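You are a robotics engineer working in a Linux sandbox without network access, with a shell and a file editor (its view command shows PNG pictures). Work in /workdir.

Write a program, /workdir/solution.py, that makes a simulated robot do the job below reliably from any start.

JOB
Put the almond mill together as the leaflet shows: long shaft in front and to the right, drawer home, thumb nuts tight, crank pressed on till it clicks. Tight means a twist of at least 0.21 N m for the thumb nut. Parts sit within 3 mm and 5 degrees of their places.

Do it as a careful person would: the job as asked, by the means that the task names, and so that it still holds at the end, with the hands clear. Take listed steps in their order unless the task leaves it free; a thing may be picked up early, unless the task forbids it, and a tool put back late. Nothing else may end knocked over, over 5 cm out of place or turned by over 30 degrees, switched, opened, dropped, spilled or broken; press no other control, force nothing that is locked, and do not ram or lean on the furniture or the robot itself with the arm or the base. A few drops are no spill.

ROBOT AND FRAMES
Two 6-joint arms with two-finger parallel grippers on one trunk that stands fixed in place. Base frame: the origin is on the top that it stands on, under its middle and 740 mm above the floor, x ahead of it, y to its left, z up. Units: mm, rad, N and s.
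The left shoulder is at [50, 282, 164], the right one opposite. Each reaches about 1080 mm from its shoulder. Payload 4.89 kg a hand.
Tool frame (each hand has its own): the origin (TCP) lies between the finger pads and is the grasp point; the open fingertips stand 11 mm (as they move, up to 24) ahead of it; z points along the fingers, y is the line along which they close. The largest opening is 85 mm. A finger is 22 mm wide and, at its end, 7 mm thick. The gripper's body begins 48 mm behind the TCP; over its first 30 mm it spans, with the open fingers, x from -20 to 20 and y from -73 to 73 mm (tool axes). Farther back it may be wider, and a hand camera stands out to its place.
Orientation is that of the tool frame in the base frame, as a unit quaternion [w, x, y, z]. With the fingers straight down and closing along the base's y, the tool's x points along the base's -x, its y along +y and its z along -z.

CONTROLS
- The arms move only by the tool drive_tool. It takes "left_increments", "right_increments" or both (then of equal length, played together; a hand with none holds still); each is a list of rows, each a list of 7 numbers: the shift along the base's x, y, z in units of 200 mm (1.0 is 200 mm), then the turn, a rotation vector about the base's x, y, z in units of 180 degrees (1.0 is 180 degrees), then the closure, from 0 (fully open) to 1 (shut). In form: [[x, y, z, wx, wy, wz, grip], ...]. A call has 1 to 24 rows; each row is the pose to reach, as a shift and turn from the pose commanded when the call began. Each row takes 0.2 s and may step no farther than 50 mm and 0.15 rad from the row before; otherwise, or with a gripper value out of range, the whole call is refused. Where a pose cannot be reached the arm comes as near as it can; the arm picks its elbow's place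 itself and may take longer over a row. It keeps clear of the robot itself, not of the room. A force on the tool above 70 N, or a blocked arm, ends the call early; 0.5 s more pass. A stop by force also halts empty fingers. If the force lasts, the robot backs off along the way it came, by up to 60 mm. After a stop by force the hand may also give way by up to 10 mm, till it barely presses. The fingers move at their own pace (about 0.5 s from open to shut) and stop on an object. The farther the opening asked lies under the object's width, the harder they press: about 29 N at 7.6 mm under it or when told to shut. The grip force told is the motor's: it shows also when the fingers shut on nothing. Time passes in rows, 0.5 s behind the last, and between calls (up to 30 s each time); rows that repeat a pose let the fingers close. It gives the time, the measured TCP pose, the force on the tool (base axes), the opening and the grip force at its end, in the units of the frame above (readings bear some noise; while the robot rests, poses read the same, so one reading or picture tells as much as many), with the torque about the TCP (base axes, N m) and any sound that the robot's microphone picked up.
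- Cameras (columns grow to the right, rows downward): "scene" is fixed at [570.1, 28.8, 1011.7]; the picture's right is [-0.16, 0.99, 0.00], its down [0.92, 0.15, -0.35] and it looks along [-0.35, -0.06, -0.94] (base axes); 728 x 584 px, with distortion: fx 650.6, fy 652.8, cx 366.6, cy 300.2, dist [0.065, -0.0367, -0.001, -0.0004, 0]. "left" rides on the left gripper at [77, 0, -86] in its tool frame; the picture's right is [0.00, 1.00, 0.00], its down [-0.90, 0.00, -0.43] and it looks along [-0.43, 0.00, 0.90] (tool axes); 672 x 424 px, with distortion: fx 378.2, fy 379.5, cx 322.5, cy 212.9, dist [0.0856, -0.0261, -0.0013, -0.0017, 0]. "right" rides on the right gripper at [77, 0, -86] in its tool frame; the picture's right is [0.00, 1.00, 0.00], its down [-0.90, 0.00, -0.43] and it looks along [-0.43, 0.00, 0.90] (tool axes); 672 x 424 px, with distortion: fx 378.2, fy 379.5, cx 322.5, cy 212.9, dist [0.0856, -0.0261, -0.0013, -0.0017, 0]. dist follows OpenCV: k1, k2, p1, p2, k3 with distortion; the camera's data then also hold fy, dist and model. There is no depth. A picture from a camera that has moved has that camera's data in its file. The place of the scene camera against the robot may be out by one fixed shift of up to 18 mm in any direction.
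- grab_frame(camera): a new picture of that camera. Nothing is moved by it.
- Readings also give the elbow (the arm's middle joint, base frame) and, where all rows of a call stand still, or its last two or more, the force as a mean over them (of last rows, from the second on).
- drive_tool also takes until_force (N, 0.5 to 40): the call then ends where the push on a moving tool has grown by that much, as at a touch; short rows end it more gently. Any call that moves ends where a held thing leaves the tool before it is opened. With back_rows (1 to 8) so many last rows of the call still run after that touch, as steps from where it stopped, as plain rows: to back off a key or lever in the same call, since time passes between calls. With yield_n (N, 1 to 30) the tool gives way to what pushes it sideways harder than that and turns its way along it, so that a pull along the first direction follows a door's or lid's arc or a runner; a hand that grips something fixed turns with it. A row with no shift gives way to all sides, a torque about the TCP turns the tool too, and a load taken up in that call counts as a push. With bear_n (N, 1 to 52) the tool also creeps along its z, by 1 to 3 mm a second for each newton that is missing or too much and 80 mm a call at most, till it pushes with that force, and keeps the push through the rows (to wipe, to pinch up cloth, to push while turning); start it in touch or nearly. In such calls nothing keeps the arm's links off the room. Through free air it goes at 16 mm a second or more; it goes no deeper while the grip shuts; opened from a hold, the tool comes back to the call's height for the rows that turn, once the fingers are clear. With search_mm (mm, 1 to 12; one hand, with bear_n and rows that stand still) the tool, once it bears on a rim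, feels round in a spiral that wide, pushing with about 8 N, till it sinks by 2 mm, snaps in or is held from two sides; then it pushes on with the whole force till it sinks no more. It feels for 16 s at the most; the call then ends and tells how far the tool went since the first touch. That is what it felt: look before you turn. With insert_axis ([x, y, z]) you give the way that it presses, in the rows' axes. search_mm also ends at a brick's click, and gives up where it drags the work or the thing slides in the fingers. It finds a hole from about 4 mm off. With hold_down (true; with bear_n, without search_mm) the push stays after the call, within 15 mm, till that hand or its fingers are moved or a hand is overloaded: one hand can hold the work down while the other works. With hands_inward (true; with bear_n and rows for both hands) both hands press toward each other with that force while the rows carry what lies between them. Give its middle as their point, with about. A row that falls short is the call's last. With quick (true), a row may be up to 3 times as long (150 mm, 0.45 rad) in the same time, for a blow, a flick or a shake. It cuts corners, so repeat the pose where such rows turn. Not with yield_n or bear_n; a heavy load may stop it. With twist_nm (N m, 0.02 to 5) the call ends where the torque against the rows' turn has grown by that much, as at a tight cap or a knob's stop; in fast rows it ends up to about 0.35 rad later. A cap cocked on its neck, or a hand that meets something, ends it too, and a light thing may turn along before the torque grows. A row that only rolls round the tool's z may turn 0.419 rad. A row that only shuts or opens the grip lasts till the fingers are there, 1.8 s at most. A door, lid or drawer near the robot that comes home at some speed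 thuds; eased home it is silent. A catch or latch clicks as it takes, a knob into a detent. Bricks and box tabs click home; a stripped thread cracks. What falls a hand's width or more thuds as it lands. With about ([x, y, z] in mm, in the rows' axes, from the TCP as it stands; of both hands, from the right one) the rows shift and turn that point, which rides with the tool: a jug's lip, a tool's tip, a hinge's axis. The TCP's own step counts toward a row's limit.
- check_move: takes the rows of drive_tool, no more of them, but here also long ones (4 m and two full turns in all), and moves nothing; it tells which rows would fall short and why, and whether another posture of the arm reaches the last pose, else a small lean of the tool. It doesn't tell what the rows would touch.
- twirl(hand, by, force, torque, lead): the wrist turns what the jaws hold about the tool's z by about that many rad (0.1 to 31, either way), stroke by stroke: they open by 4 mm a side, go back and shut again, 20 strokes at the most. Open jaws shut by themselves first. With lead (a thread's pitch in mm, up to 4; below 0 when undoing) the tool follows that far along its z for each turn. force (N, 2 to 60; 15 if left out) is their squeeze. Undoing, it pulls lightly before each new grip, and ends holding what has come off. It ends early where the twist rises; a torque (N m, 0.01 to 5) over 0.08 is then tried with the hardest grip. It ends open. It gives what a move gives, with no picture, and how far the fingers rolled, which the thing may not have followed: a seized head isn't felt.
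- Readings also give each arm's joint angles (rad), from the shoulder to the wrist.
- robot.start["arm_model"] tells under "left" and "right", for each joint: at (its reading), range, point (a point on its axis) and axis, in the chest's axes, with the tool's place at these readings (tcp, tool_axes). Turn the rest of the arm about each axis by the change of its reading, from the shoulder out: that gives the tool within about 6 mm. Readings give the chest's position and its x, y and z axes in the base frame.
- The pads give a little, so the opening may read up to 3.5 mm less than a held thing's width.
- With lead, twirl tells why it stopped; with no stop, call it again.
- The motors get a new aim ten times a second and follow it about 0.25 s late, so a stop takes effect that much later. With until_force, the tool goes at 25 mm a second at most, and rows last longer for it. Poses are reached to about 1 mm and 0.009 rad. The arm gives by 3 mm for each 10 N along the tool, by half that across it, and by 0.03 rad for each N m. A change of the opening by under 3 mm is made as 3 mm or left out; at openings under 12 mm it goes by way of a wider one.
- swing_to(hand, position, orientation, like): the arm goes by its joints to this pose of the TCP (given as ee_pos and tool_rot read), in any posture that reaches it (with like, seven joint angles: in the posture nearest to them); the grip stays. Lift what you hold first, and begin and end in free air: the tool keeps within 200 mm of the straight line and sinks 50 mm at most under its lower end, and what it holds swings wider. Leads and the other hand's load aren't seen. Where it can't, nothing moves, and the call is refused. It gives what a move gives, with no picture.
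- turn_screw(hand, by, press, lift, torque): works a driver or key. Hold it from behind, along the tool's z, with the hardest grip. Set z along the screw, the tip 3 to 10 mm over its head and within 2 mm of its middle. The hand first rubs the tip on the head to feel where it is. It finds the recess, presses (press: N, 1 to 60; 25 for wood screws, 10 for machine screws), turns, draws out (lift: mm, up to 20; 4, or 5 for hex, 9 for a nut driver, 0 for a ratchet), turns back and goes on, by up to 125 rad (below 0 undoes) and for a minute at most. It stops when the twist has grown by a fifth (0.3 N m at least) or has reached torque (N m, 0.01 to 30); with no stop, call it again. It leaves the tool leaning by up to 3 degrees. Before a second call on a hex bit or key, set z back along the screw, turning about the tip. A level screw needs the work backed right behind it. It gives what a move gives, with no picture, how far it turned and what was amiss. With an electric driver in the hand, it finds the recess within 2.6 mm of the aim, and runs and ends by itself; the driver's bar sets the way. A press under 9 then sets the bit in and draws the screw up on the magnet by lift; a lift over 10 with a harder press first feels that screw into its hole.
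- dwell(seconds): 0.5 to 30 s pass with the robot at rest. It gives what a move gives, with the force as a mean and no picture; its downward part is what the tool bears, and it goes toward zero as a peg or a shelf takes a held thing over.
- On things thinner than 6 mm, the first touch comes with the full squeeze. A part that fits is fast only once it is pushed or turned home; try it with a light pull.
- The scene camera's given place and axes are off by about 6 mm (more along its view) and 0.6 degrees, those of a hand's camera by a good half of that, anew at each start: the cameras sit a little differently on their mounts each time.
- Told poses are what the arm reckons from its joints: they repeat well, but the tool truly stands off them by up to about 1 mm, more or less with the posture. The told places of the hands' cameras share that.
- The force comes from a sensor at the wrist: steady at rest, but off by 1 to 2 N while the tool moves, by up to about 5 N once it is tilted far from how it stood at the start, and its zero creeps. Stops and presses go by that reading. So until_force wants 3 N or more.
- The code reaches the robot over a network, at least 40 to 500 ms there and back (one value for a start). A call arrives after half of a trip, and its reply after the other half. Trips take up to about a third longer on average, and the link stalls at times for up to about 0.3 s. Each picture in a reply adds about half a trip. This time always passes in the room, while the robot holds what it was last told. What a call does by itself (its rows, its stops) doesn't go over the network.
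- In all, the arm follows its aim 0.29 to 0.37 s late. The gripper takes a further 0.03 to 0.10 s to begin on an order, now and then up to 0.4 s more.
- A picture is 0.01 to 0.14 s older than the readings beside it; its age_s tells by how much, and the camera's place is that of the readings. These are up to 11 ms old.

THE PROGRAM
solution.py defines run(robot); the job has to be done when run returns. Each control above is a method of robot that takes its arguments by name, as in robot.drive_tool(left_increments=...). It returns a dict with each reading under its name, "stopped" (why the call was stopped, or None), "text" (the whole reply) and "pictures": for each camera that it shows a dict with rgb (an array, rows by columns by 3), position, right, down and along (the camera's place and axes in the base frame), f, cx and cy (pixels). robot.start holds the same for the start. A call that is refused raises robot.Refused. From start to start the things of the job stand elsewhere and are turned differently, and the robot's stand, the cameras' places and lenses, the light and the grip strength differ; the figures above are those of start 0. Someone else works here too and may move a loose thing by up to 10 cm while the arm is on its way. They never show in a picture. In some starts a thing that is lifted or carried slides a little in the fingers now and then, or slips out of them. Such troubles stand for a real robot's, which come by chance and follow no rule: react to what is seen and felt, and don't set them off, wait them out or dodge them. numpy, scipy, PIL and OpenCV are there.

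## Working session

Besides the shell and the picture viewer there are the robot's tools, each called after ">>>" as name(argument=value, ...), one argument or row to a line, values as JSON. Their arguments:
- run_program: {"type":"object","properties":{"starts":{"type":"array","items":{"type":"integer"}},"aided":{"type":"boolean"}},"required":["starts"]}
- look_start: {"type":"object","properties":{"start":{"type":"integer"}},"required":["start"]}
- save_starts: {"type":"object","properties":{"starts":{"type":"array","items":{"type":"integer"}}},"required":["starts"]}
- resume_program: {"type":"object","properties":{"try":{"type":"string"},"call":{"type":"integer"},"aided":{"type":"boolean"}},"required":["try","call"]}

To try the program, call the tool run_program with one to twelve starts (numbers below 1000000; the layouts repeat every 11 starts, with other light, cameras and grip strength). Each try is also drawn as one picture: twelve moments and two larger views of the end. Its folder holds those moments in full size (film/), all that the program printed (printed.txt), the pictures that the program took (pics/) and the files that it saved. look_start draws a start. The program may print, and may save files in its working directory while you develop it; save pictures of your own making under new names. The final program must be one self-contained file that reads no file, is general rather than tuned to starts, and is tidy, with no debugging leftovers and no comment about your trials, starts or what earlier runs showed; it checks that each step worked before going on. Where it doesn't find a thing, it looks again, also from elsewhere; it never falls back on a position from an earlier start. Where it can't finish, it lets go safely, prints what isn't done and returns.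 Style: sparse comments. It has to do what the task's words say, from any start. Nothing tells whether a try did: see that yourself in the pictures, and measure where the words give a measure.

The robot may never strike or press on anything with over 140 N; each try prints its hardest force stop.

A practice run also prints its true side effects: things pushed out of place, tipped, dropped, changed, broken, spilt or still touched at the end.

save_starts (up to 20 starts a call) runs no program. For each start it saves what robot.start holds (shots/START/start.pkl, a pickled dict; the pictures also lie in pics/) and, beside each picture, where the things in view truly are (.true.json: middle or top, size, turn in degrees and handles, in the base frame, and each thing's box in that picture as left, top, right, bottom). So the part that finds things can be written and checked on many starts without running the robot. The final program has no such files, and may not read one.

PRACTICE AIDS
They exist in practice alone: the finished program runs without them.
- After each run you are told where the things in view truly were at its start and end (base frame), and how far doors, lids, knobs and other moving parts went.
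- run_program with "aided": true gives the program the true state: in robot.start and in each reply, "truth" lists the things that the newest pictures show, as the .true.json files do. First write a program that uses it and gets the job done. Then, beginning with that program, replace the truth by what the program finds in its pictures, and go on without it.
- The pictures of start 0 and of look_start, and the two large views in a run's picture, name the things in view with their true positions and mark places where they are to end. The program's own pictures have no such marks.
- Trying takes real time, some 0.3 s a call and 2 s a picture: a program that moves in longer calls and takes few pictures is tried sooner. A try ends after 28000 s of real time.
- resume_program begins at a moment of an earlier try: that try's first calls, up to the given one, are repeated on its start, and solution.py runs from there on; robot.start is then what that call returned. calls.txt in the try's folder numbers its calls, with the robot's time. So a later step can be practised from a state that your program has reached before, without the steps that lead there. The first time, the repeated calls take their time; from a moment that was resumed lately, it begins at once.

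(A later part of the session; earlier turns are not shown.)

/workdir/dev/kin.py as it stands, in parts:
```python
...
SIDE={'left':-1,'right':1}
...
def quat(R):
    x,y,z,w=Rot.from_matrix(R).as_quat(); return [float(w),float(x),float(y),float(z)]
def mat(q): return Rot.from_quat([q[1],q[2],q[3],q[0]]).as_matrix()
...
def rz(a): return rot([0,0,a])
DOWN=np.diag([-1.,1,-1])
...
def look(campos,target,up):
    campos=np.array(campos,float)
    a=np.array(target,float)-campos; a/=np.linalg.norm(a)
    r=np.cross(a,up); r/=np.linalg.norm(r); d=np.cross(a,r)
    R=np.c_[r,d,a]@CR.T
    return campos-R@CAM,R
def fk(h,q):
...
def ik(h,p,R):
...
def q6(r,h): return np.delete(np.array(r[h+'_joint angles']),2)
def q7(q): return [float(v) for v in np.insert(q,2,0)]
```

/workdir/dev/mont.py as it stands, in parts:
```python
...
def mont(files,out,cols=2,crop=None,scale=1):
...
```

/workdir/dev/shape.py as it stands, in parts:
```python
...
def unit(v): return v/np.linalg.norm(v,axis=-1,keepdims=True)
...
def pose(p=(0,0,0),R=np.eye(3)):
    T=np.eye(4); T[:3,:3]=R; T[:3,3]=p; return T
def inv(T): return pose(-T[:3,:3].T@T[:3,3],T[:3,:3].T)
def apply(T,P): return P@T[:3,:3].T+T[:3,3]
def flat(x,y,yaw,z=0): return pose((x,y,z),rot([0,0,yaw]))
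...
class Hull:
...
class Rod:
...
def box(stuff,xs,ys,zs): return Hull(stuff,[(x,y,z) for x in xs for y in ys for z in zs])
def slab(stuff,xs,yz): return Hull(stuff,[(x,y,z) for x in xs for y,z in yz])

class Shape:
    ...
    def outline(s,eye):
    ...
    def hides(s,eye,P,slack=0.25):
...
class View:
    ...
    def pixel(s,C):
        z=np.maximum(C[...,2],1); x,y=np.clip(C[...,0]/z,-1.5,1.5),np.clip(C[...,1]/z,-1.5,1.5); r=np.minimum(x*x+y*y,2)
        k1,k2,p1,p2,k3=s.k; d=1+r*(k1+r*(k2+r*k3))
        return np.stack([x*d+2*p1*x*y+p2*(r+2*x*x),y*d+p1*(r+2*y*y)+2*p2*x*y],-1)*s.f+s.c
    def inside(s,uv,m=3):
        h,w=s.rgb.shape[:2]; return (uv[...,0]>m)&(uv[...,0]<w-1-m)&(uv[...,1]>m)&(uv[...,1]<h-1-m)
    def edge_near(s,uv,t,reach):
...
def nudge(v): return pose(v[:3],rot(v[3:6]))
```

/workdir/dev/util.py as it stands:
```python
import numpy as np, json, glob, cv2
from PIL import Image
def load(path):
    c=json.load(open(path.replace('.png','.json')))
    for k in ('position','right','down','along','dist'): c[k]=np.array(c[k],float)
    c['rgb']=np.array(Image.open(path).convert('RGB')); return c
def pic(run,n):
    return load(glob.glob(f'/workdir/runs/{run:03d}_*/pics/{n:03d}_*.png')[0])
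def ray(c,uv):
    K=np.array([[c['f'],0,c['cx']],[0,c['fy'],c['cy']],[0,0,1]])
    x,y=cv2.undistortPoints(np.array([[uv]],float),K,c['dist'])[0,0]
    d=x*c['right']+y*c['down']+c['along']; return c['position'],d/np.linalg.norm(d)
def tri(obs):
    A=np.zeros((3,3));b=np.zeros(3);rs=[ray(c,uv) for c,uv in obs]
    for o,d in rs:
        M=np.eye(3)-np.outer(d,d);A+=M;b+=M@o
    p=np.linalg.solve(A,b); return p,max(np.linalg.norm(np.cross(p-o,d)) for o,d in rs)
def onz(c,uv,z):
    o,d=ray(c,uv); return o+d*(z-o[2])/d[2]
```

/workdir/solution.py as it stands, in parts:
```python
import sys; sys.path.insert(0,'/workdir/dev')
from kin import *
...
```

View /tmp/a.png

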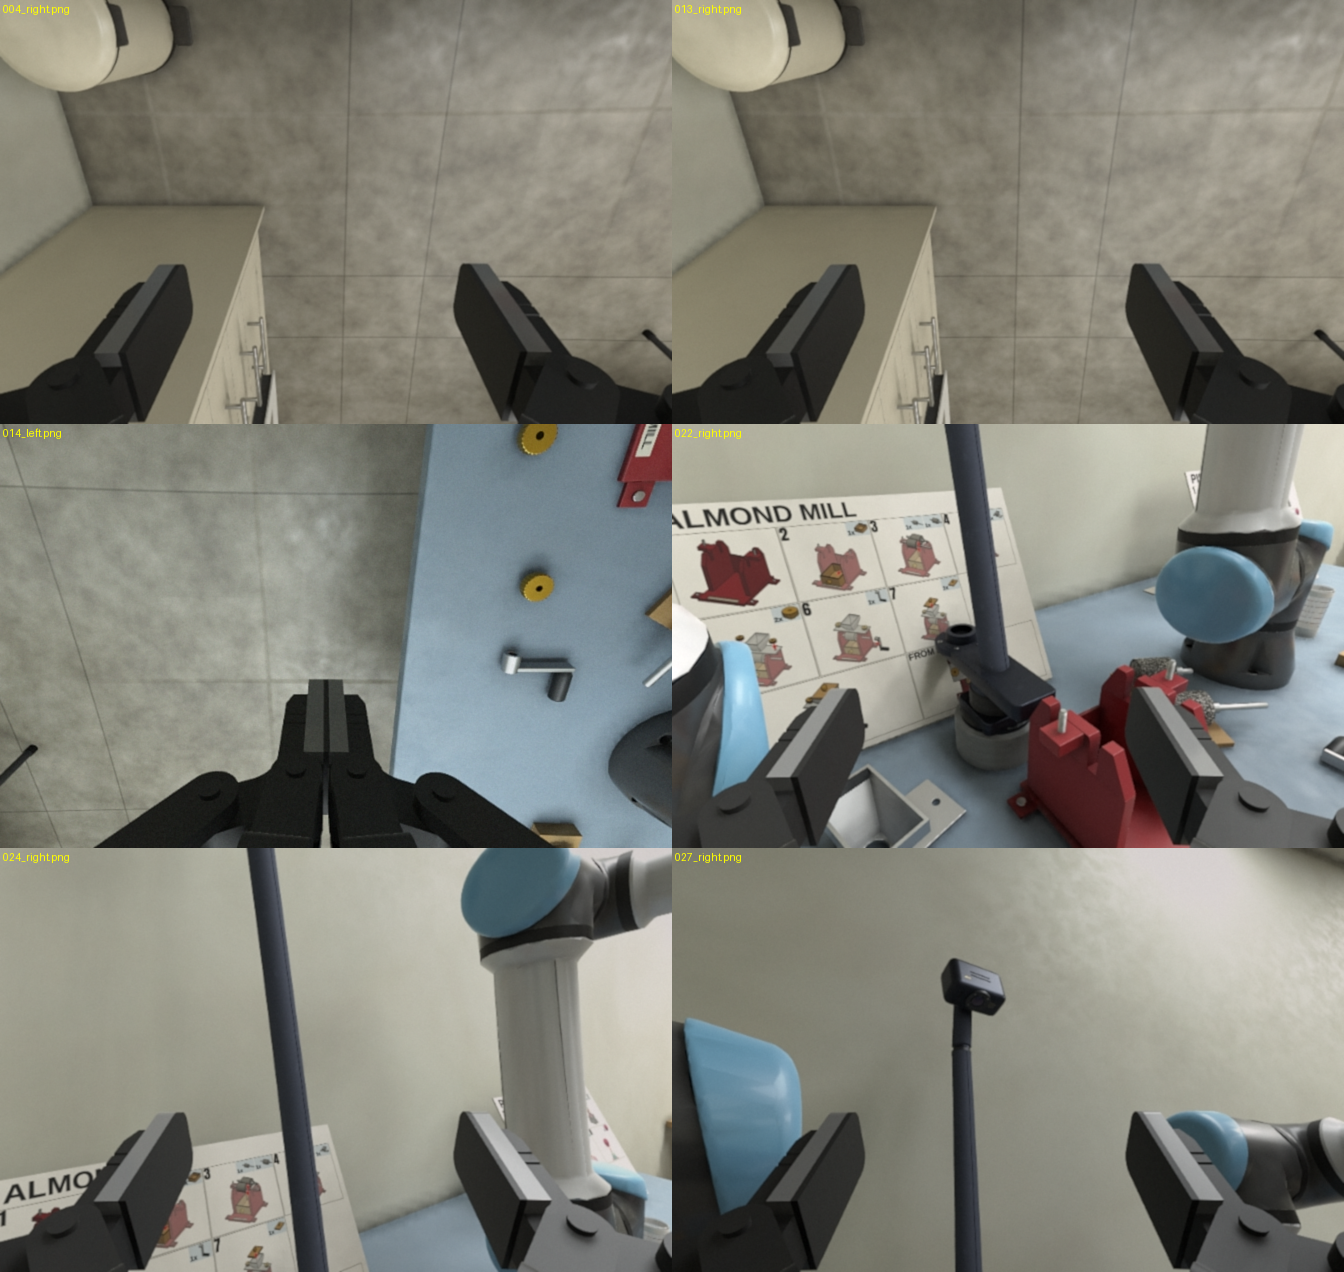

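```bash
cd /workdir; cat > dev/models.py <<'EOF'
from shape import *
MILL=dict(px=60,pf=-95,pb=62,pz=8,wi=43,wo=55,wf=-55,wb=55,sh=97,top=126,hy=38,sy=23,sw=4.6,ex=80,ey=11,ez=116,sx=67,st=146,sr=3,bi=53,bo=58,bz=70,tx=82,t0=-88,t1=-66,t2=30,t3=52,tz=4,bx=72,br=4.5,bh=6.5,lx=40,l0=-92,l1=-79,ch=2)
def mill(d,keep=None):
    g=type('D',(),d)
    S=[box('red',(-g.px,g.px),(g.pf,g.pb),(0,g.pz)),box('red',(-g.wi,g.wi),(g.bi,g.bo),(g.pz,g.bz))]
    for s in (-1,1):
        xs=(s*g.wi,s*g.wo); a,b=g.sy-g.sw,g.sy+g.sw
        S+=[box('red',xs,(g.wf,g.wb),(g.pz,g.sh)),
            slab('red',xs,[(k*y,z) for k in (-1,1) for y,z in ((a,g.sh),(a,g.top-g.ch),(a-g.ch,g.top))]),
            box('red',(s*g.wo,s*g.ex),(-g.ey,g.ey),(g.ez,g.top)),
            Rod('steel',(s*g.sx,0,g.top),(s*g.sx,0,g.st),g.sr,(0,))]
        for k,w in ((-1,g.wf),(1,g.wb)):
            S.append(slab('red',xs,[(k*b,g.sh),(w,g.sh),(k*g.hy,g.top),(k*(b+g.ch),g.top),(k*b,g.top-g.ch)]))
        for y0,y1 in ((g.t0,g.t1),(g.t2,g.t3)):
            S+=[box('red',(s*g.px,s*g.tx),(y0,y1),(0,g.tz)),Rod('steel',(s*g.bx,(y0+y1)/2,g.tz),(s*g.bx,(y0+y1)/2,g.bh),g.br,(1,))]
    return Shape(S,keep=keep)
DRAWER=dict(w=41,f=-52,b=52,h=42,t=4,tf=4,fl=3,kz=24,nr=4,n1=-60,kr=9,k1=-72)
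def drawer(d,keep=None):
    g=type('D',(),d)
    S=[box('wood',(-g.w,g.w),(g.f,g.f+g.tf),(0,g.h)),box('wood',(-g.w,g.w),(g.b-g.t,g.b),(0,g.h)),box('wood',(-g.w+g.t,g.w-g.t),(g.f+g.tf,g.b-g.t),(0,g.fl))]
    S+=[box('wood',(s*g.w,s*(g.w-g.t)),(g.f+g.tf,g.b-g.t),(0,g.h)) for s in (-1,1)]
    S+=[Rod('brass',(0,g.f,g.kz),(0,g.n1,g.kz),g.nr,()),Rod('brass',(0,g.n1,g.kz),(0,g.k1,g.kz),g.kr,())]
    return Shape(S,keep=keep)
LID=dict(x=30,y=47,z0=4,z1=10,nr=4,n1=18,kr=9,k1=34)
def lid(d,keep=None):
    g=type('D',(),d)
    return Shape([box('wood',(-g.x,g.x),(-g.y,g.y),(g.z0,g.z1)),box('wood',(-24,24),(-41,41),(0,g.z0)),Rod('brass',(0,0,g.z1),(0,0,g.n1),g.nr,()),Rod('brass',(0,0,g.n1),(0,0,g.k1),g.kr,())],keep=keep)
HOPPER=dict(px=81,py=28,pz=2,x=28,y=45,z0=44,z1=56,t=3,bx=14,by=14,hx=67,hr=4)
def hopper(d,keep=None):
    g=type('D',(),d)
    S=[box('steel',(-g.px,g.px),(-g.py,g.py),(0,g.pz)),Hull('steel',[(i*x,j*y,z) for i in (-1,1) for j in (-1,1) for x,y,z in ((g.bx,g.by,g.pz),(g.x,g.y,g.z0))])]
    for s in (-1,1):
        S+=[box('steel',(s*g.x,s*(g.x-g.t)),(-g.y,g.y),(g.z0,g.z1)),box('steel',(g.t-g.x,g.x-g.t),(s*g.y,s*(g.y-g.t)),(g.z0,g.z1))]
    return Shape(S,[((s*g.hx,0,g.pz),(0,0,1),g.hr) for s in (-1,1)],keep=keep)
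ROLL=dict(r=22,b=26,cr=7,c=42,sr=4,l=58,e=104)
def roller(d,keep=None):
    g=type('D',(),d)
    return Shape([Rod('stone',(-g.b,0,0),(g.b,0,0),g.r),Rod('steel',(-g.c,0,0),(-g.b,0,0),g.cr,(0,)),Rod('steel',(g.b,0,0),(g.c,0,0),g.cr,(1,)),
        Rod('steel',(-g.l,0,0),(-g.c,0,0),g.sr,(0,)),Rod('steel',(g.c,0,0),(g.e,0,0),g.sr,(1,))],step=3,keep=keep)
NUT=dict(r=14,z0=6,z1=17,br=7,hr=3)
def nut(d,keep=None):
    g=type('D',(),d)
    return Shape([Rod('brass',(0,0,g.z0),(0,0,g.z1),g.r),Rod('brass',(0,0,0),(0,0,g.z0),g.br,(0,))],[((0,0,g.z1),(0,0,1),g.hr)],step=3,keep=keep)
CRANK=dict(hr=9,hl=22,a0=18,a1=22,aw=7,al=67,L=60,gr=8,g0=27,g1=60,sr=4.2)
def crank(d,keep=None):
    g=type('D',(),d)
    return Shape([Rod('steel',(0,0,0),(g.hl,0,0),g.hr),box('steel',(g.a0,g.a1),(0,g.al),(-g.aw,g.aw)),Rod('black',(g.g0,g.L,0),(g.g1,g.L,0),g.gr,(1,))],[((0,0,0),(1,0,0),g.sr)],step=3,keep=keep)
REST=dict(x=45,y=80,z=8)
def rest(d,keep=None):
    g=type('D',(),d)
    return Shape([box('wood',(-g.x,g.x),(-g.y,g.y),(0,g.z))],keep=keep)
def hand(w):
    tip=11+np.sqrt(57.15**2-(w/2-5)**2)-43.1; h=w/2
    S=[]
    for s in (-1,1):
        S+=[box('black',(-11,11),(s*h,s*(h+7.5)),(tip-37.5,tip)),
            slab('black',(-13.5,13.5),[(s*(h+y),tip+z) for y,z in ((7,-8),(13,-12),(14,-40),(3,-48),(3,-37))]),
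            slab('black',(-14,14),[(s*(h+y),tip+z) for y,z in ((3,-37),(14,-36),(31,-46),(31,-56),(3,-52))]),
            slab('black',(-19.5,19.5),[(s*(h+2),tip-42),(s*(h+13),tip-42),(s*(h+31),tip-52),(s*(62+w*.08),-66-w*.3),(s*7,-82)])]
    return Shape(S,step=50)
EOF
cat > dev/bundle.py <<'EOF'
import sys; sys.path.insert(0,'/workdir/dev')
from models import *
import util, glob, os
from scipy.optimize import least_squares
from PIL import Image
np.set_printoptions(precision=2,suppress=True,linewidth=160)
def draw(v,cam,items,scale=2,blockers=()):
    im=cv2.resize(v.rgb,None,fx=scale,fy=scale,interpolation=cv2.INTER_CUBIC)
    for S,T in items:
        eye=apply(inv(T),cam[:3,3]); P,_=S.outline(eye); P=P[~S.hides(eye,P)]; W=apply(T,P)
        for B,TB in blockers: W=W[~B.hides(apply(inv(TB),cam[:3,3]),apply(inv(TB),W))]
        for u in v.pixel(apply(inv(cam),W)): cv2.circle(im,(int((u[0]+.5)*scale*16-8),int((u[1]+.5)*scale*16-8)),14,(0,255,0),-1,cv2.LINE_AA,4)
    return Image.fromarray(im)
CT=pose([77,0,-86],Rot.from_matrix(np.array([[0,1,0],[-0.9026,0,-0.4305],[-0.4305,0,0.9026]]).T).as_matrix())
HAND=hand(85)
def bundle(views,objs,mounts,freeshape=True,reaches=(8,5,3,2,2),freemount=True):
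    # objs: dict name->[builder,params,pose(x,y,yaw,z),fixed]
    for reach in reaches:
        shapes={n:o[0](o[1]) for n,o in objs.items()}
        M=[]
        for vi,(v,h) in enumerate(views):
            cam=v.told@nudge(mounts[h]); tool=v.told@inv(CT)
            for n,o in objs.items():
                T=flat(*o[2]); S=shapes[n]; eye=apply(inv(T),cam[:3,3]); P,D=S.outline(eye); W=apply(T,P)
                C=apply(inv(cam),W); uv=v.pixel(C); ok=v.inside(uv)&(C[:,2]<330)&(C[:,2]>20)
                if ok.sum()<10: continue
                ok&=~S.hides(eye,P)&~HAND.hides(apply(inv(tool),cam[:3,3]),apply(inv(tool),W),-2)
                for m,o2 in objs.items():
                    if m!=n: T2=inv(flat(*o2[2])); ok&=~shapes[m].hides(apply(T2,cam[:3,3]),apply(T2,W))
                if ok.sum()<10: continue
                t=unit(v.pixel(apply(inv(cam),apply(T,P[ok]+.1*D[ok])))-uv[ok])
                nn,off,g=v.edge_near(uv[ok],t,reach)
                M.append((vi,n,ok,nn,uv[ok]+nn*off[:,None],np.clip(g/0.15,0,1)*(g>0.03),eye))
        keys=[(n,k) for n,o in objs.items() for k in o[1] if freeshape and reach<=5 and k not in o[3]]
        names=list(objs); hs=list(mounts)
        x0=np.r_[np.concatenate([mounts[h] for h in hs]),np.concatenate([objs[n][2][:3] for n in names]),[objs[n][1][k] for n,k in keys],np.zeros(3*len(views))]
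        a=6*len(hs); b=a+3*len(names); c=b+len(keys); cache={}
        def res(x):
            sh={}
            for n,o in objs.items():
                d=dict(o[1]); d.update({k:x[b+i] for i,(m,k) in enumerate(keys) if m==n}); key=(n,tuple(d.values()))
                if key not in cache:
                    try: cache[key]=o[0](d,shapes[n].keep); assert len(cache[key].outline(np.ones(3)*500)[0])==len(shapes[n].outline(np.ones(3)*500)[0])
                    except Exception: cache[key]=shapes[n]
                sh[n]=cache[key]
            R=[]
            for vi,n,ok,nn,tg,w,eye in M:
                v,h=views[vi]; cam=pose(x[c+3*vi:c+3*vi+3])@v.told@nudge(x[6*hs.index(h):][:6]); i=names.index(n)
                uv=v.pixel(apply(inv(cam)@flat(*x[a+3*i:a+3*i+3],objs[n][2][3]),sh[n].outline(eye)[0][ok]))
                R.append(((uv-tg)*nn).sum(1)*w)
            return np.concatenate(R)
        r0=res(x0); J=np.array([(res(x0+1e-3*e*sc)-r0)/(1e-3*sc) for e,sc in zip(np.eye(len(x0)),[0.1]*len(x0))]).T
        pw=np.r_[np.tile([1,1,1,500,500,500],len(hs))*(1 if freemount else 1e4),np.tile([.01,.01,1],len(names)),np.ones(len(keys))*1,np.ones(3*len(views))*8]
        pr=np.r_[x0[:a]*freemount,np.zeros(len(x0)-a)]
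        dx=np.zeros(len(x0))
        for it in range(8):
            r=r0+J@dx; w=1/(1+(r/(0.25*reach))**2)
            dx=-np.linalg.solve(J.T@(J*w[:,None])+np.diag(pw**2),J.T@(w*r0)+pw**2*pr)
        x=x0+dx
        for i,h in enumerate(hs): mounts[h]=x[6*i:6*i+6]
        for i,n in enumerate(names): objs[n][2][:3]=x[a+3*i:a+3*i+3]
        for i,(n,k) in enumerate(keys): objs[n][1][k]=x[b+i]
        r=r0+J@dx; print(reach,len(r),'med',np.median(np.abs(r[r0!=0])).round(3),'shift',np.abs(x[c:]).max().round(2))
    for h in hs: print(h,mounts[h][:3],np.degrees(mounts[h][3:]))
    for n,o in objs.items(): print(n,np.array(o[2][:2]),np.degrees(o[2][2]).round(2),{k:round(float(v),1) for k,v in o[1].items()})
def runviews(run,nums=None):
    out=[]
    for f in sorted(glob.glob(f'/workdir/runs/{run:03d}_*/pics/*.png')):
        n,h=os.path.basename(f)[:-4].split('_')
        if h!='scene' and (int(n) in nums if nums else int(n)>0): out.append((View(util.load(f)),h))
    return out
EOF
cat > /tmp/t.py <<'EOF'
import sys; sys.path.insert(0,'/workdir/dev')
from bundle import *
import pickle, mont
V=runviews(4,[2,4,6,9,11,17,39,41])+runviews(5,[22,29,33,40,42,44,47,49,51])
mounts={'left':np.zeros(6),'right':np.zeros(6)}
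objs={'mill':[mill,dict(MILL),[133.3,39.8,np.radians(89.8),0],()]}
bundle(V,objs,mounts,reaches=(10,8,6,5,4,3,2,2))
pickle.dump((mounts,objs),open('/tmp/b.pkl','wb'))
S=mill(objs['mill'][1])
mont.mont([draw(V[i][0],V[i][0].told@nudge(mounts[V[i][1]]),[(S,flat(*objs['mill'][2]))]).crop((300,0,1000,840)) for i in (4,14)],'/tmp/a.png')
EOF
time python3 /tmp/t.py
```

```text
10 8361 med 1.063 shift 0.59
8 8371 med 0.917 shift 0.58
6 8363 med 0.837 shift 0.51
5 8363 med 0.487 shift 0.31
4 8467 med 0.446 shift 0.3
3 8471 med 0.428 shift 0.25
2 8481 med 0.404 shift 0.19
2 8506 med 0.401 shift 0.19
left [-0.71 -0.77 -1.4 ] [-0.16 -0.11 -0.31]
right [-0.39  3.09 -1.98] [-0.28 -0.18  0.15]
mill [134.59  38.8 ] 90.0 {'px': 60.0, 'pf': -96.8, 'pb': 59.7, 'pz': 8.0, 'wi': 43.2, 'wo': 54.8, 'wf': -55.6, 'wb': 55.7, 'sh': 94.1, 'top': 124.7, 'hy': 40.1, 'sy': 22.9, 'sw': 5.1, 'ex': 80.9, 'ey': 11.9, 'ez': 114.0, 'sx': 68.1, 'st': 146.0, 'sr': 3.1, 'bi': 52.4, 'bo': 56.0, 'bz': 68.8, 'tx': 82.2, 't0': -92.2, 't1': -68.3, 't2': 31.0, 't3': 54.2, 'tz': 3.6, 'bx': 72.2, 'br': 4.9, 'bh': 7.1, 'lx': 40.0, 'l0': -92.0, 'l1': -79.0, 'ch': 1.4}
real	0m37.946s
user	0m30.097s
sys	0m7.216s
```

View /tmp/a.png

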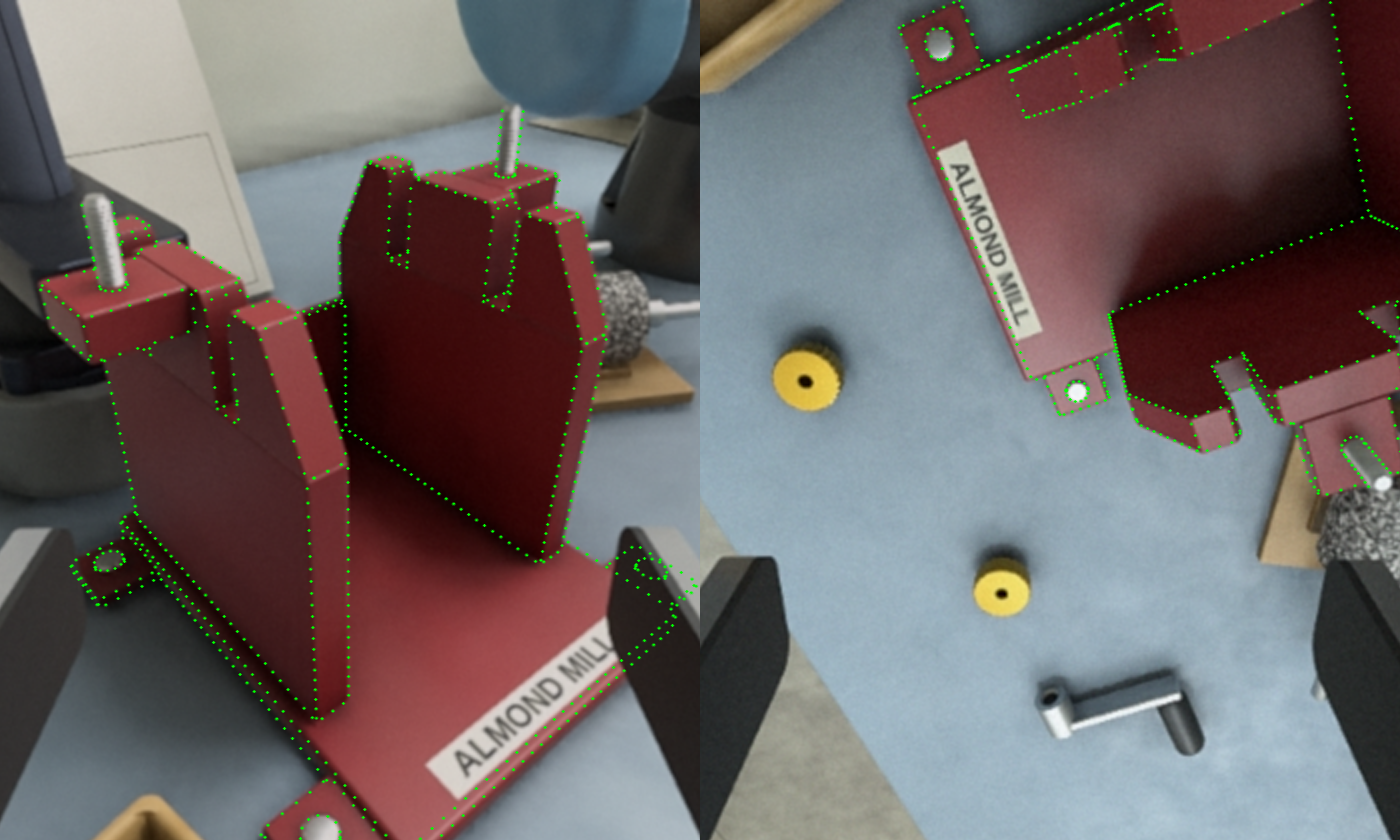

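```bash
cd /workdir; cat > /tmp/t.py <<'EOF'
import sys; sys.path.insert(0,'/workdir/dev')
from bundle import *
import pickle, mont
mounts,o0=pickle.load(open('/tmp/b.pkl','rb'))
V=runviews(4)+runviews(5,[22,29,33,40,42,44,47,49,51])
def at(x,y,yaw,dx=0,dy=0,z=0):
    p=apply(flat(x,y,np.radians(yaw)),np.array([dx,dy,0.])); return [p[0],p[1],np.radians(yaw),z]
objs={'mill':[mill,o0['mill'][1],o0['mill'][2],tuple(MILL)],
'drawer':[drawer,dict(DRAWER),at(267,-94,100,0,10),('f',)],
'lid':[lid,dict(LID),at(314,-273,142),()],
'hopper':[hopper,dict(HOPPER),at(61,-168,105),()],
'long':[roller,dict(ROLL),at(119,228,77,-23,0,30),()],
'short':[roller,dict(ROLL,e=58),at(34,247,63,0,0,30),()],
'nut':[nut,dict(NUT),at(285,195,0),()],
'nut2':[nut,dict(NUT),at(320,62,0),()],
'crank':[crank,dict(CRANK),at(259,302,91,-30,-30,9),()],
'rest':[rest,dict(REST),at(71,227,62),()],
}
bundle(V,objs,mounts,reaches=(6,5,5,4,3,2))
pickle.dump((mounts,objs),open('/tmp/b2.pkl','wb'))
items=[(o[0](o[1]),flat(*o[2])) for o in objs.values()]
mont.mont([draw(V[i][0],V[i][0].told@nudge(mounts[V[i][1]]),items,3).crop(c) for i,c in ((10,(700,350,1170,850)),(12,(700,350,1170,850)),(14,(700,300,1170,800)),(18,(700,400,1170,900)),(23,(730,400,1200,900)),(26,(730,400,1200,900)))],'/tmp/a.png',cols=3)
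EOF
time python3 /tmp/t.py
```

```text
6 26245 med 0.671 shift 0.41
5 26251 med 0.508 shift 0.36
5 26240 med 0.502 shift 0.35
4 26210 med 0.466 shift 0.35
3 26259 med 0.429 shift 0.31
2 26258 med 0.384 shift 0.27
left [-0.6  -0.78 -1.14] [-0.19 -0.1  -0.32]
right [-0.41  3.02 -1.77] [-0.32 -0.2   0.16]
mill [134.62  38.77] 90.02 {'px': 60.0, 'pf': -96.8, 'pb': 59.7, 'pz': 8.0, 'wi': 43.2, 'wo': 54.8, 'wf': -55.6, 'wb': 55.7, 'sh': 94.1, 'top': 124.7, 'hy': 40.1, 'sy': 22.9, 'sw': 5.1, 'ex': 80.9, 'ey': 11.9, 'ez': 114.0, 'sx': 68.1, 'st': 146.0, 'sr': 3.1, 'bi': 52.4, 'bo': 56.0, 'bz': 68.8, 'tx': 82.2, 't0': -92.2, 't1': -68.3, 't2': 31.0, 't3': 54.2, 'tz': 3.6, 'bx': 72.2, 'br': 4.9, 'bh': 7.1, 'lx': 40.0, 'l0': -92.0, 'l1': -79.0, 'ch': 1.4}
drawer [256.46 -96.77] 100.25 {'w': 40.8, 'f': -52.0, 'b': 51.4, 'h': 41.2, 't': 3.6, 'tf': 3.1, 'fl': 4.7, 'kz': 23.7, 'nr': 4.4, 'n1': -60.0, 'kr': 8.2, 'k1': -72.0}
lid [ 314.37 -274.47] 141.93 {'x': 30.5, 'y': 47.5, 'z0': 9.2, 'z1': 11.6, 'nr': 5.3, 'n1': 18.0, 'kr': 9.3, 'k1': 34.0}
hopper [  60.18 -169.58] 104.86 {'px': 81.2, 'py': 30.3, 'pz': 2.8, 'x': 28.2, 'y': 45.2, 'z0': 41.7, 'z1': 55.6, 't': 3.3, 'bx': 16.5, 'by': 16.4, 'hx': 68.3, 'hr': 3.7}
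long [113.01 205.22] 76.1 {'r': 21.7, 'b': 25.6, 'cr': 8.1, 'c': 40.5, 'sr': 4.6, 'l': 56.2, 'e': 106.4}
short [ 34.32 246.05] 61.53 {'r': 21.7, 'b': 24.7, 'cr': 7.0, 'c': 41.6, 'sr': 3.8, 'l': 57.8, 'e': 57.5}
nut [284.94 194.18] 12.91 {'r': 13.7, 'z0': 6.3, 'z1': 16.1, 'br': 6.8, 'hr': 3.0}
nut2 [319.76  61.6 ] 4.29 {'r': 13.8, 'z0': 6.2, 'z1': 16.2, 'br': 6.5, 'hr': 2.5}
crank [289.52 271.54] 90.65 {'hr': 9.0, 'hl': 21.2, 'a0': 15.2, 'a1': 20.4, 'aw': 6.5, 'al': 66.5, 'L': 60.4, 'gr': 8.4, 'g0': 27.0, 'g1': 58.7, 'sr': 4.8}
rest [ 70.33 226.36] 61.75 {'x': 45.1, 'y': 79.9, 'z': 6.7}
real	4m18.372s
user	3m47.643s
sys	0m29.643s
```

View /tmp/a.png

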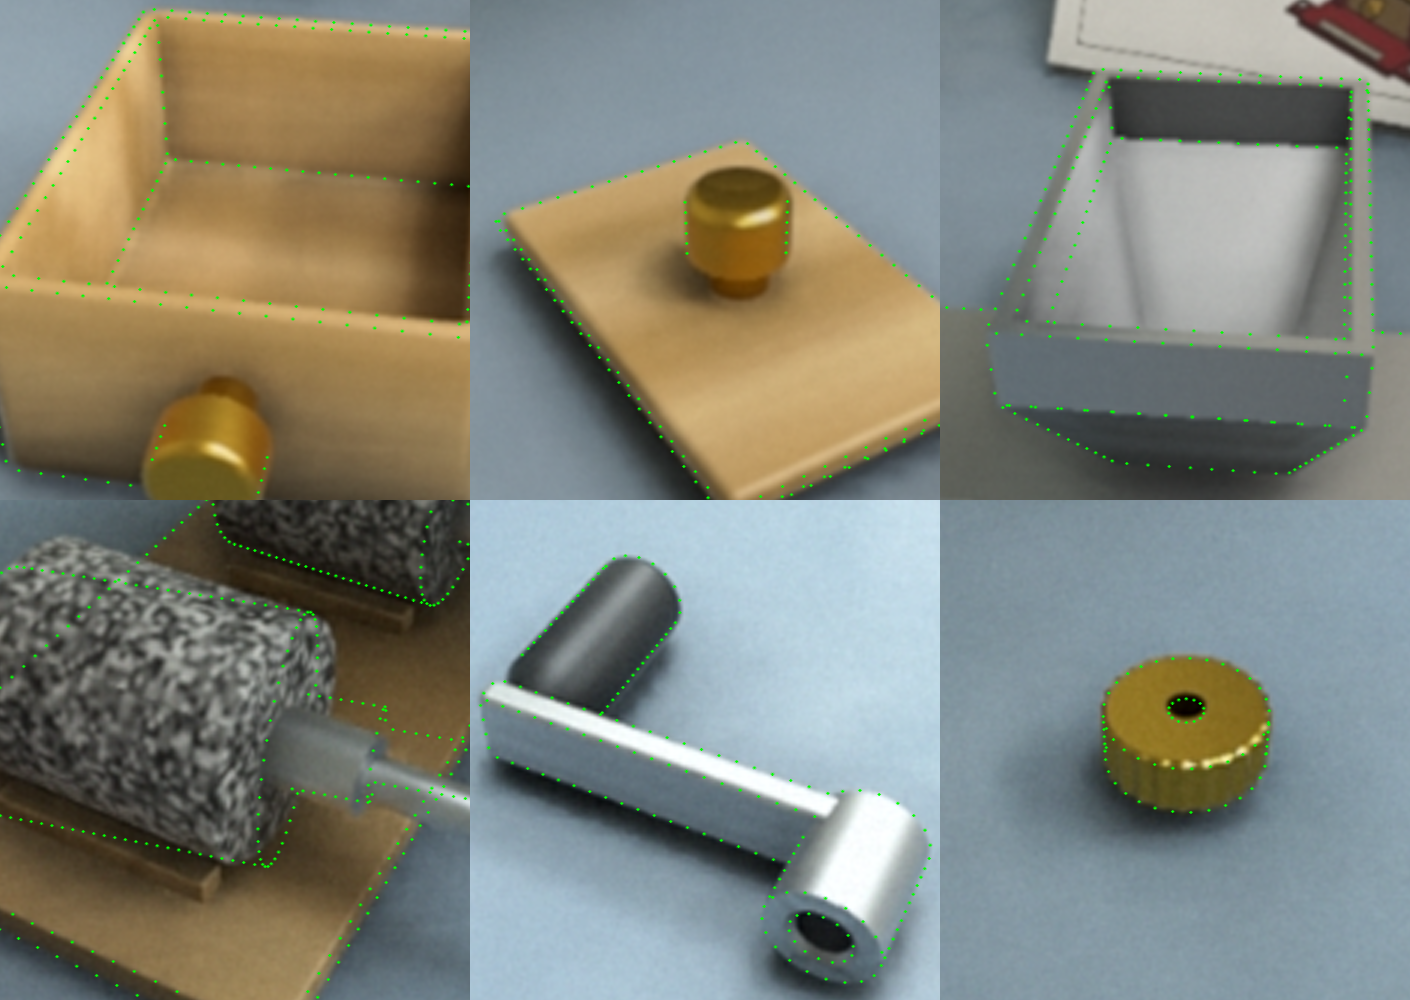

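```bash
cd /workdir; cat > /tmp/t.py <<'EOF'
import sys; sys.path.insert(0,'/workdir/dev')
from bundle import *
import pickle, mont
mounts,o0=pickle.load(open('/tmp/b2.pkl','rb'))
V=runviews(4,[2,4,6,9,39,44,46,51])+runviews(5,[47,49,51])
def at(x,y,yaw,dx=0,dy=0,z=0):
    p=apply(flat(x,y,np.radians(yaw)),np.array([dx,dy,0.])); return [p[0],p[1],np.radians(yaw),z]
objs={'long':[roller,dict(ROLL),at(119,227.3,62,-23,0,30),()]}
bundle(V,objs,mounts,reaches=(6,5,5,4,3,2),freemount=False)
off={22:(672,424),24:(0,848),27:(672,848)}
for n in (22,24,27):
    c=util.pic(5,n)
    for uv in {22:[(993,665),(962,428),(1052,690),(1012,715),(1025,722),(940,640),(990,770),(956,735)],24:[(262,850),(312,1268)],27:[(968,1268),(962,1048),(972,985)]}[n]:
        o,d=util.ray(c,(uv[0]-off[n][0],uv[1]-off[n][1])); print(n,uv,o+d*(0-o[1])/d[1], util.onz(c,(uv[0]-off[n][0],uv[1]-off[n][1]),0))
EOF
time python3 /tmp/t.py
cat > solution.py <<'EOF'
import sys; sys.path.insert(0,'/workdir/dev')
from kin import *
def run(robot):
    def go(h,p,R):
        sols=[q for q in ik(h,p,R)]
        try:
            kw={}
            if sols:
                q=max(sols,key=lambda q:(q[4]>0)*10+q[1]); kw['like']=q7(q)
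            r=robot.swing_to(hand=h,position=[float(v) for v in p],orientation=quat(R),**kw)
            print('ok',r['stopped'],np.round(p),r[h+'_joint angles']); return True
        except robot.Refused as e:
            print('refused',np.round(p),e); return False
    def shot(h,c,t,up):
        p,R=look(c,t,up)
        if go(h,p,R): robot.grab_frame(camera=h)
    def grip(g):
        r=robot.drive_tool(left_increments=[[0,0,0,0,0,0,g]]); print(g,r['left_gripper_width'],r['left_ee_pos'],r['left_tool_rot'])
    go('left',np.array([450,130,250.]),DOWN)
    shot('right',[680,-30,340],[450,130,330],[0,0,1])
    for a in (-0.6,0.97,2.54):
        go('left',np.array([450,130,250.]),rz(a)@DOWN)
        robot.grab_frame(camera='right')
    for g in (0.5,1.0):
        grip(g); robot.grab_frame(camera='right')
    shot('right',[800,-150,400],[400,200,400],[0,0,1])
EOF
```

```text
6 1998 med 0.602 shift 0.2
5 1983 med 0.457 shift 0.22
5 1981 med 0.393 shift 0.22
4 1981 med 0.378 shift 0.2
3 1980 med 0.358 shift 0.18
2 1980 med 0.333 shift 0.15
left [-0.6  -0.78 -1.14] [-0.19 -0.1  -0.32]
right [-0.41  3.02 -1.77] [-0.32 -0.2   0.16]
long [108.15 206.3 ] 61.34 {'r': 22.2, 'b': 24.8, 'cr': 7.0, 'c': 41.6, 'sr': 3.5, 'l': 58.0, 'e': 103.4}
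22 (993, 665) [ -5.16   0.   111.72] [-161.33  102.46    0.  ]
22 (962, 428) [-57.29   0.   340.97] [10837.31 -6103.6      0.  ]
22 (1052, 690) [ 91.72   0.   134.15] [-50.89 137.13   0.  ]
22 (1012, 715) [32.82  0.   67.41] [-35.74  51.38   0.  ]
22 (1025, 722) [55.69  0.   73.48] [-14.27  57.34   0.  ]
22 (940, 640) [-142.29    0.     84.33] [-294.12   68.7     0.  ]
22 (990, 770) [-12.1   0.  -51.4] [ 29.94 -26.97   0.  ]
22 (956, 735) [-107.41    0.    -62.31] [-42.72 -31.78   0.  ]
24 (262, 850) [-124.36    0.    633.07] [1192.39 -621.38    0.  ]
24 (312, 1268) [-18.98   0.   185.84] [-263.1   153.22    0.  ]
27 (968, 1268) [-85.58   0.   472.2 ] [-4083.47  1240.37     0.  ]
27 (962, 1048) [-154.19    0.    779.28] [1573.24 -469.54    0.  ]
27 (972, 985) [-107.1     0.    871.07] [1184.83 -383.81    0.  ]
real	0m8.050s
user	0m7.189s
sys	0m1.513s
```

>>> run_program(
  starts=[0],
)

```text
start 0: the program ran to its end; ended at 13 s after 13 calls; force stops 0; side effects: none; picture: runs/006_start0/film.png
truly, at the start (base frame, mm): flour drawer middle [267.0, -94.0, 21.0], turned 100.0 degrees; short shaft roller middle [34.0, 247.0, 30.0], turned 153.0 degrees; long shaft roller middle [119.0, 228.0, 30.0], turned 167.0 degrees; mill hopper middle [61.0, -168.0, 28.0], turned 105.0 degrees; hopper lid middle [314.0, -273.0, 17.0], turned 142.0 degrees; thumb nut middle [320.0, 62.0, 9.0], turned 126.0 degrees; thumb nut middle [285.0, 195.0, 9.0], turned 103.0 degrees; mill crank middle [259.0, 302.0, 9.0], turned -179.0 degrees
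truly, at the end (base frame, mm): flour drawer middle [267.0, -94.0, 21.0], turned 100.0 degrees; short shaft roller middle [34.0, 247.0, 30.0], turned 153.0 degrees; long shaft roller middle [119.0, 228.0, 30.0], turned 167.0 degrees; mill hopper middle [61.0, -168.0, 28.0], turned 105.0 degrees; hopper lid middle [314.0, -273.0, 17.0], turned 142.0 degrees; thumb nut middle [320.0, 62.0, 9.0], turned 126.0 degrees
ok None [450. 130. 250.] [0.361, -0.03, 0.0, 1.85, 1.822, 1.574, 0.361]
refused [590.  33. 304.] it found no way there; nothing moved
ok None [450. 130. 250.] [0.36, -0.03, 0.0, 1.852, 1.822, 1.569, -0.237]
ok None [450. 130. 250.] [0.361, -0.03, 0.0, 1.85, 1.82, 1.571, 1.332]
ok None [450. 130. 250.] [0.36, -0.028, 0.0, 1.85, 1.82, 1.569, 2.899]
0.5 42.9 [450.4, 129.6, 250.1] [0.001, 0.955, -0.297, 0.0]
1.0 0.0 [450.4, 129.6, 250.1] [0.001, 0.955, -0.297, 0.0]
refused [717. -77. 368.] it found no way there; nothing moved
```

```bash
cd /workdir; cat > /tmp/t.py <<'EOF'
import sys; sys.path.insert(0,'/workdir/dev')
from bundle import *
import pickle, mont, kin
def camcube(r=19,back=38):
    pts=[apply(CT,np.array([x,y,z],float)) for x in (-r,r) for y in (-r,r) for z in (0,-back)]
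    return Hull('black',pts)
def armshape(h,q):
    s=kin.SIDE[h]; B=np.array([60,-420.*s,164]); th=s*q[0]; Z=kin.Z
    u=np.array([np.cos(th),np.sin(th),0]); v=np.array([-np.sin(th),np.cos(th),0])*s
    e=B+425*(np.sin(q[1])*u+np.cos(q[1])*Z)
    w1=e+392*(np.sin(q[1]+q[2])*u+np.cos(q[1]+q[2])*Z)+7*v
    w2=w1+127*v; ph=q[1]+q[2]-q[3]; a=np.cos(ph)*u-np.sin(ph)*Z
    p,R=kin.fk(h,q); t=R[:,2]; w3=w2+100*a
    return Shape([Rod('r',B-164*Z,B-150*Z,76),Rod('r',B-150*Z,B+70*Z,60),Rod('r',B,B+210*v,60),Rod('r',B+138*v,e+138*v,44),Rod('r',e-45*v,e+210*v,60),Rod('r',e+7*v,w1,38),
      Rod('r',w1-55*v,w2,40),Rod('r',w2-55*a,w3,40),Rod('r',w3-55*t,w3+100*t,40),Rod('r',w3+100*t,w3+165*t,38)],step=10)
out=[]
for s,crop in ((0,(0,280,240,520)),(0,(488,344,728,584)),(3,(488,344,728,584)),(4,(430,0,700,240)),(5,(380,0,620,240)),(3,(0,80,300,320))):
    d=pickle.load(open(f'/workdir/shots/{s}/start.pkl','rb')); v=View(d['pictures']['scene']); items=[]
    for h in ('left','right'):
        T=pose(d[h+'_ee_pos'],kin.mat(d[h+'_tool_rot']))
        items+=[(Shape(hand(85).solids+[camcube()],step=5),T),(armshape(h,kin.q6(d,h)),np.eye(4))]
    out.append(draw(v,v.told,items,2).crop([c*2 for c in crop]).point(lambda x:255*(x/255)**.7).crop((0,0,480,480)))
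mont.mont(out,'/tmp/a.png',cols=3)
EOF
python3 /tmp/t.py
```

```text
(no output)
```

View /tmp/a.png

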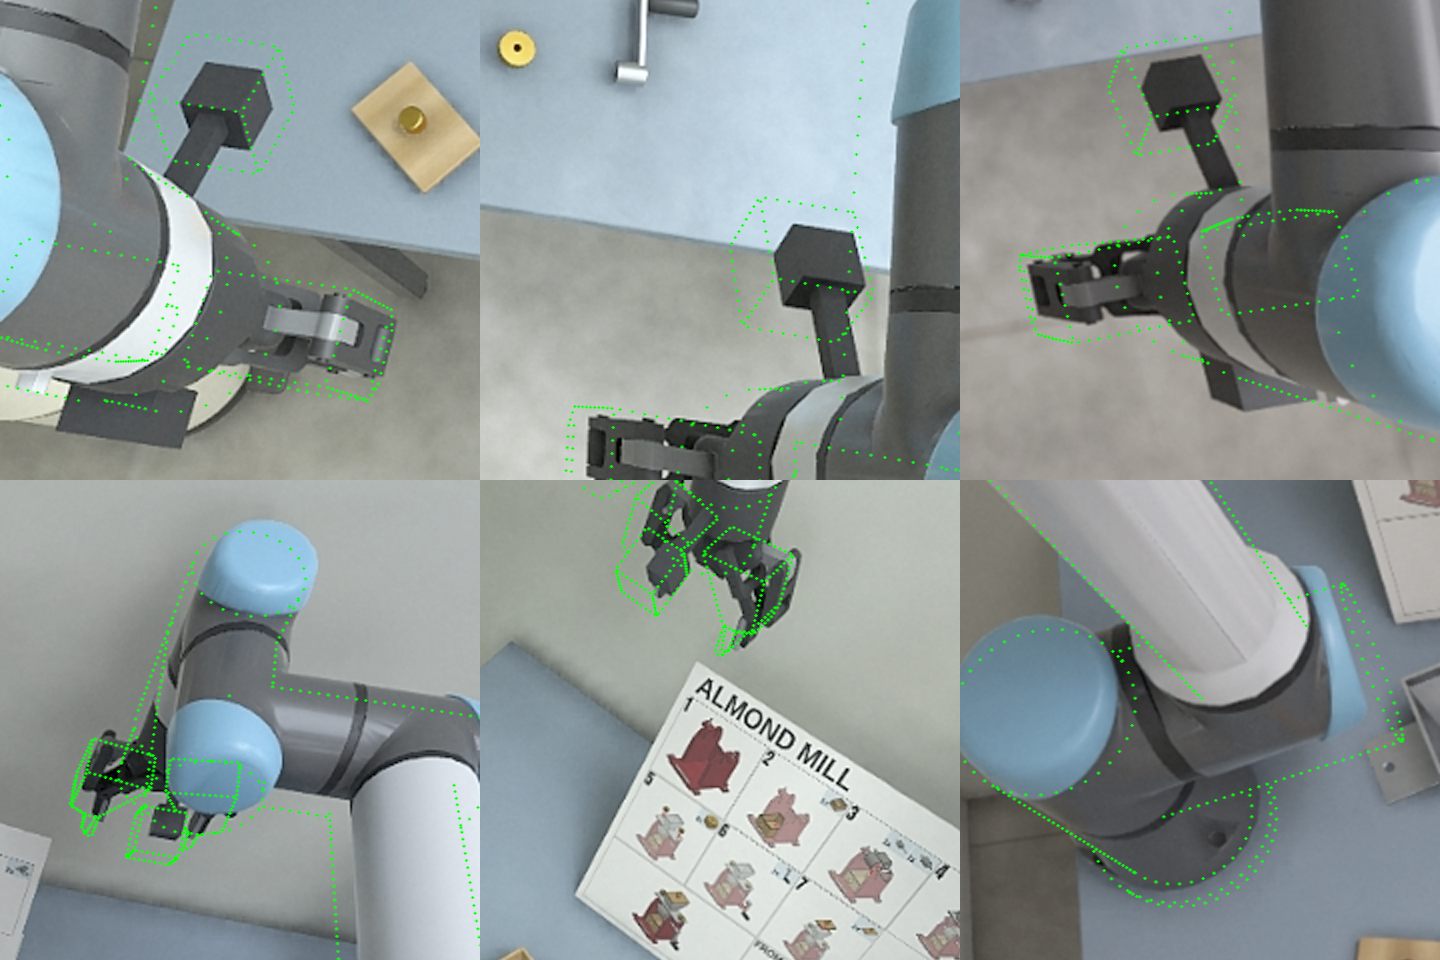

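```bash
cd /workdir; cat > solution.py <<'EOF'
import sys; sys.path.insert(0,'/workdir/dev')
from kin import *
import pickle
def run(robot):
    st={'r':robot.start}; log=[]
    def both(goal,grip=0):
        r=st['r']; rows={}
        Q={h:(q6(r,h),[q for q in ik(h,*goal[h]) if q[4]>0][0]) for h in goal}
        n=4
        while True:
            ok=True
            for h,(a,b) in Q.items():
                P=[fk(h,a+(b-a)*k/n) for k in range(n+1)]
                ok&=all(np.linalg.norm(P[k+1][0]-P[k][0])<42 and Rot.from_matrix(P[k+1][1]@P[k][1].T).magnitude()<0.13 for k in range(n))
                p0,R0=np.array(r[h+'_ee_pos']),mat(r[h+'_tool_rot'])
                rows[h+'_increments']=[[*map(float,(p-p0)/200),*map(float,Rot.from_matrix(R@R0.T).as_rotvec()/np.pi),grip] for p,R in P[1:]+P[-1:]]
            if ok: break
            n+=1
        st['r']=robot.drive_tool(**rows)
        if st['r']['stopped']: print(st['r']['stopped'])
    def snap(c):
        r=robot.grab_frame(camera=c); log.append((c,r['pictures'][c],{k:v for k,v in st['r'].items() if k not in('pictures','text')}))
    r=st['r']
    both({h:(np.array(r[h+'_ee_pos'][:2]+[440.]),DOWN) for h in SIDE})
    both({h:look([400,-s*160,500],[265,-s*160,0],[-1,0,0]) for h,s in SIDE.items()})
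    for c in ('left','right','scene'): snap(c)
    both({h:look([330,-s*190,400],[170,-s*60,0],[-1,0,0]) for h,s in SIDE.items()})
    for c in ('left','right'): snap(c)
    both({h:look([300,-s*200,400],[240,-s*220,0],[-1,0,0]) for h,s in SIDE.items()})
    for c in ('left','right'): snap(c)
    pickle.dump(log,open('log.pkl','wb'))
EOF
```

```text
(no output)
```

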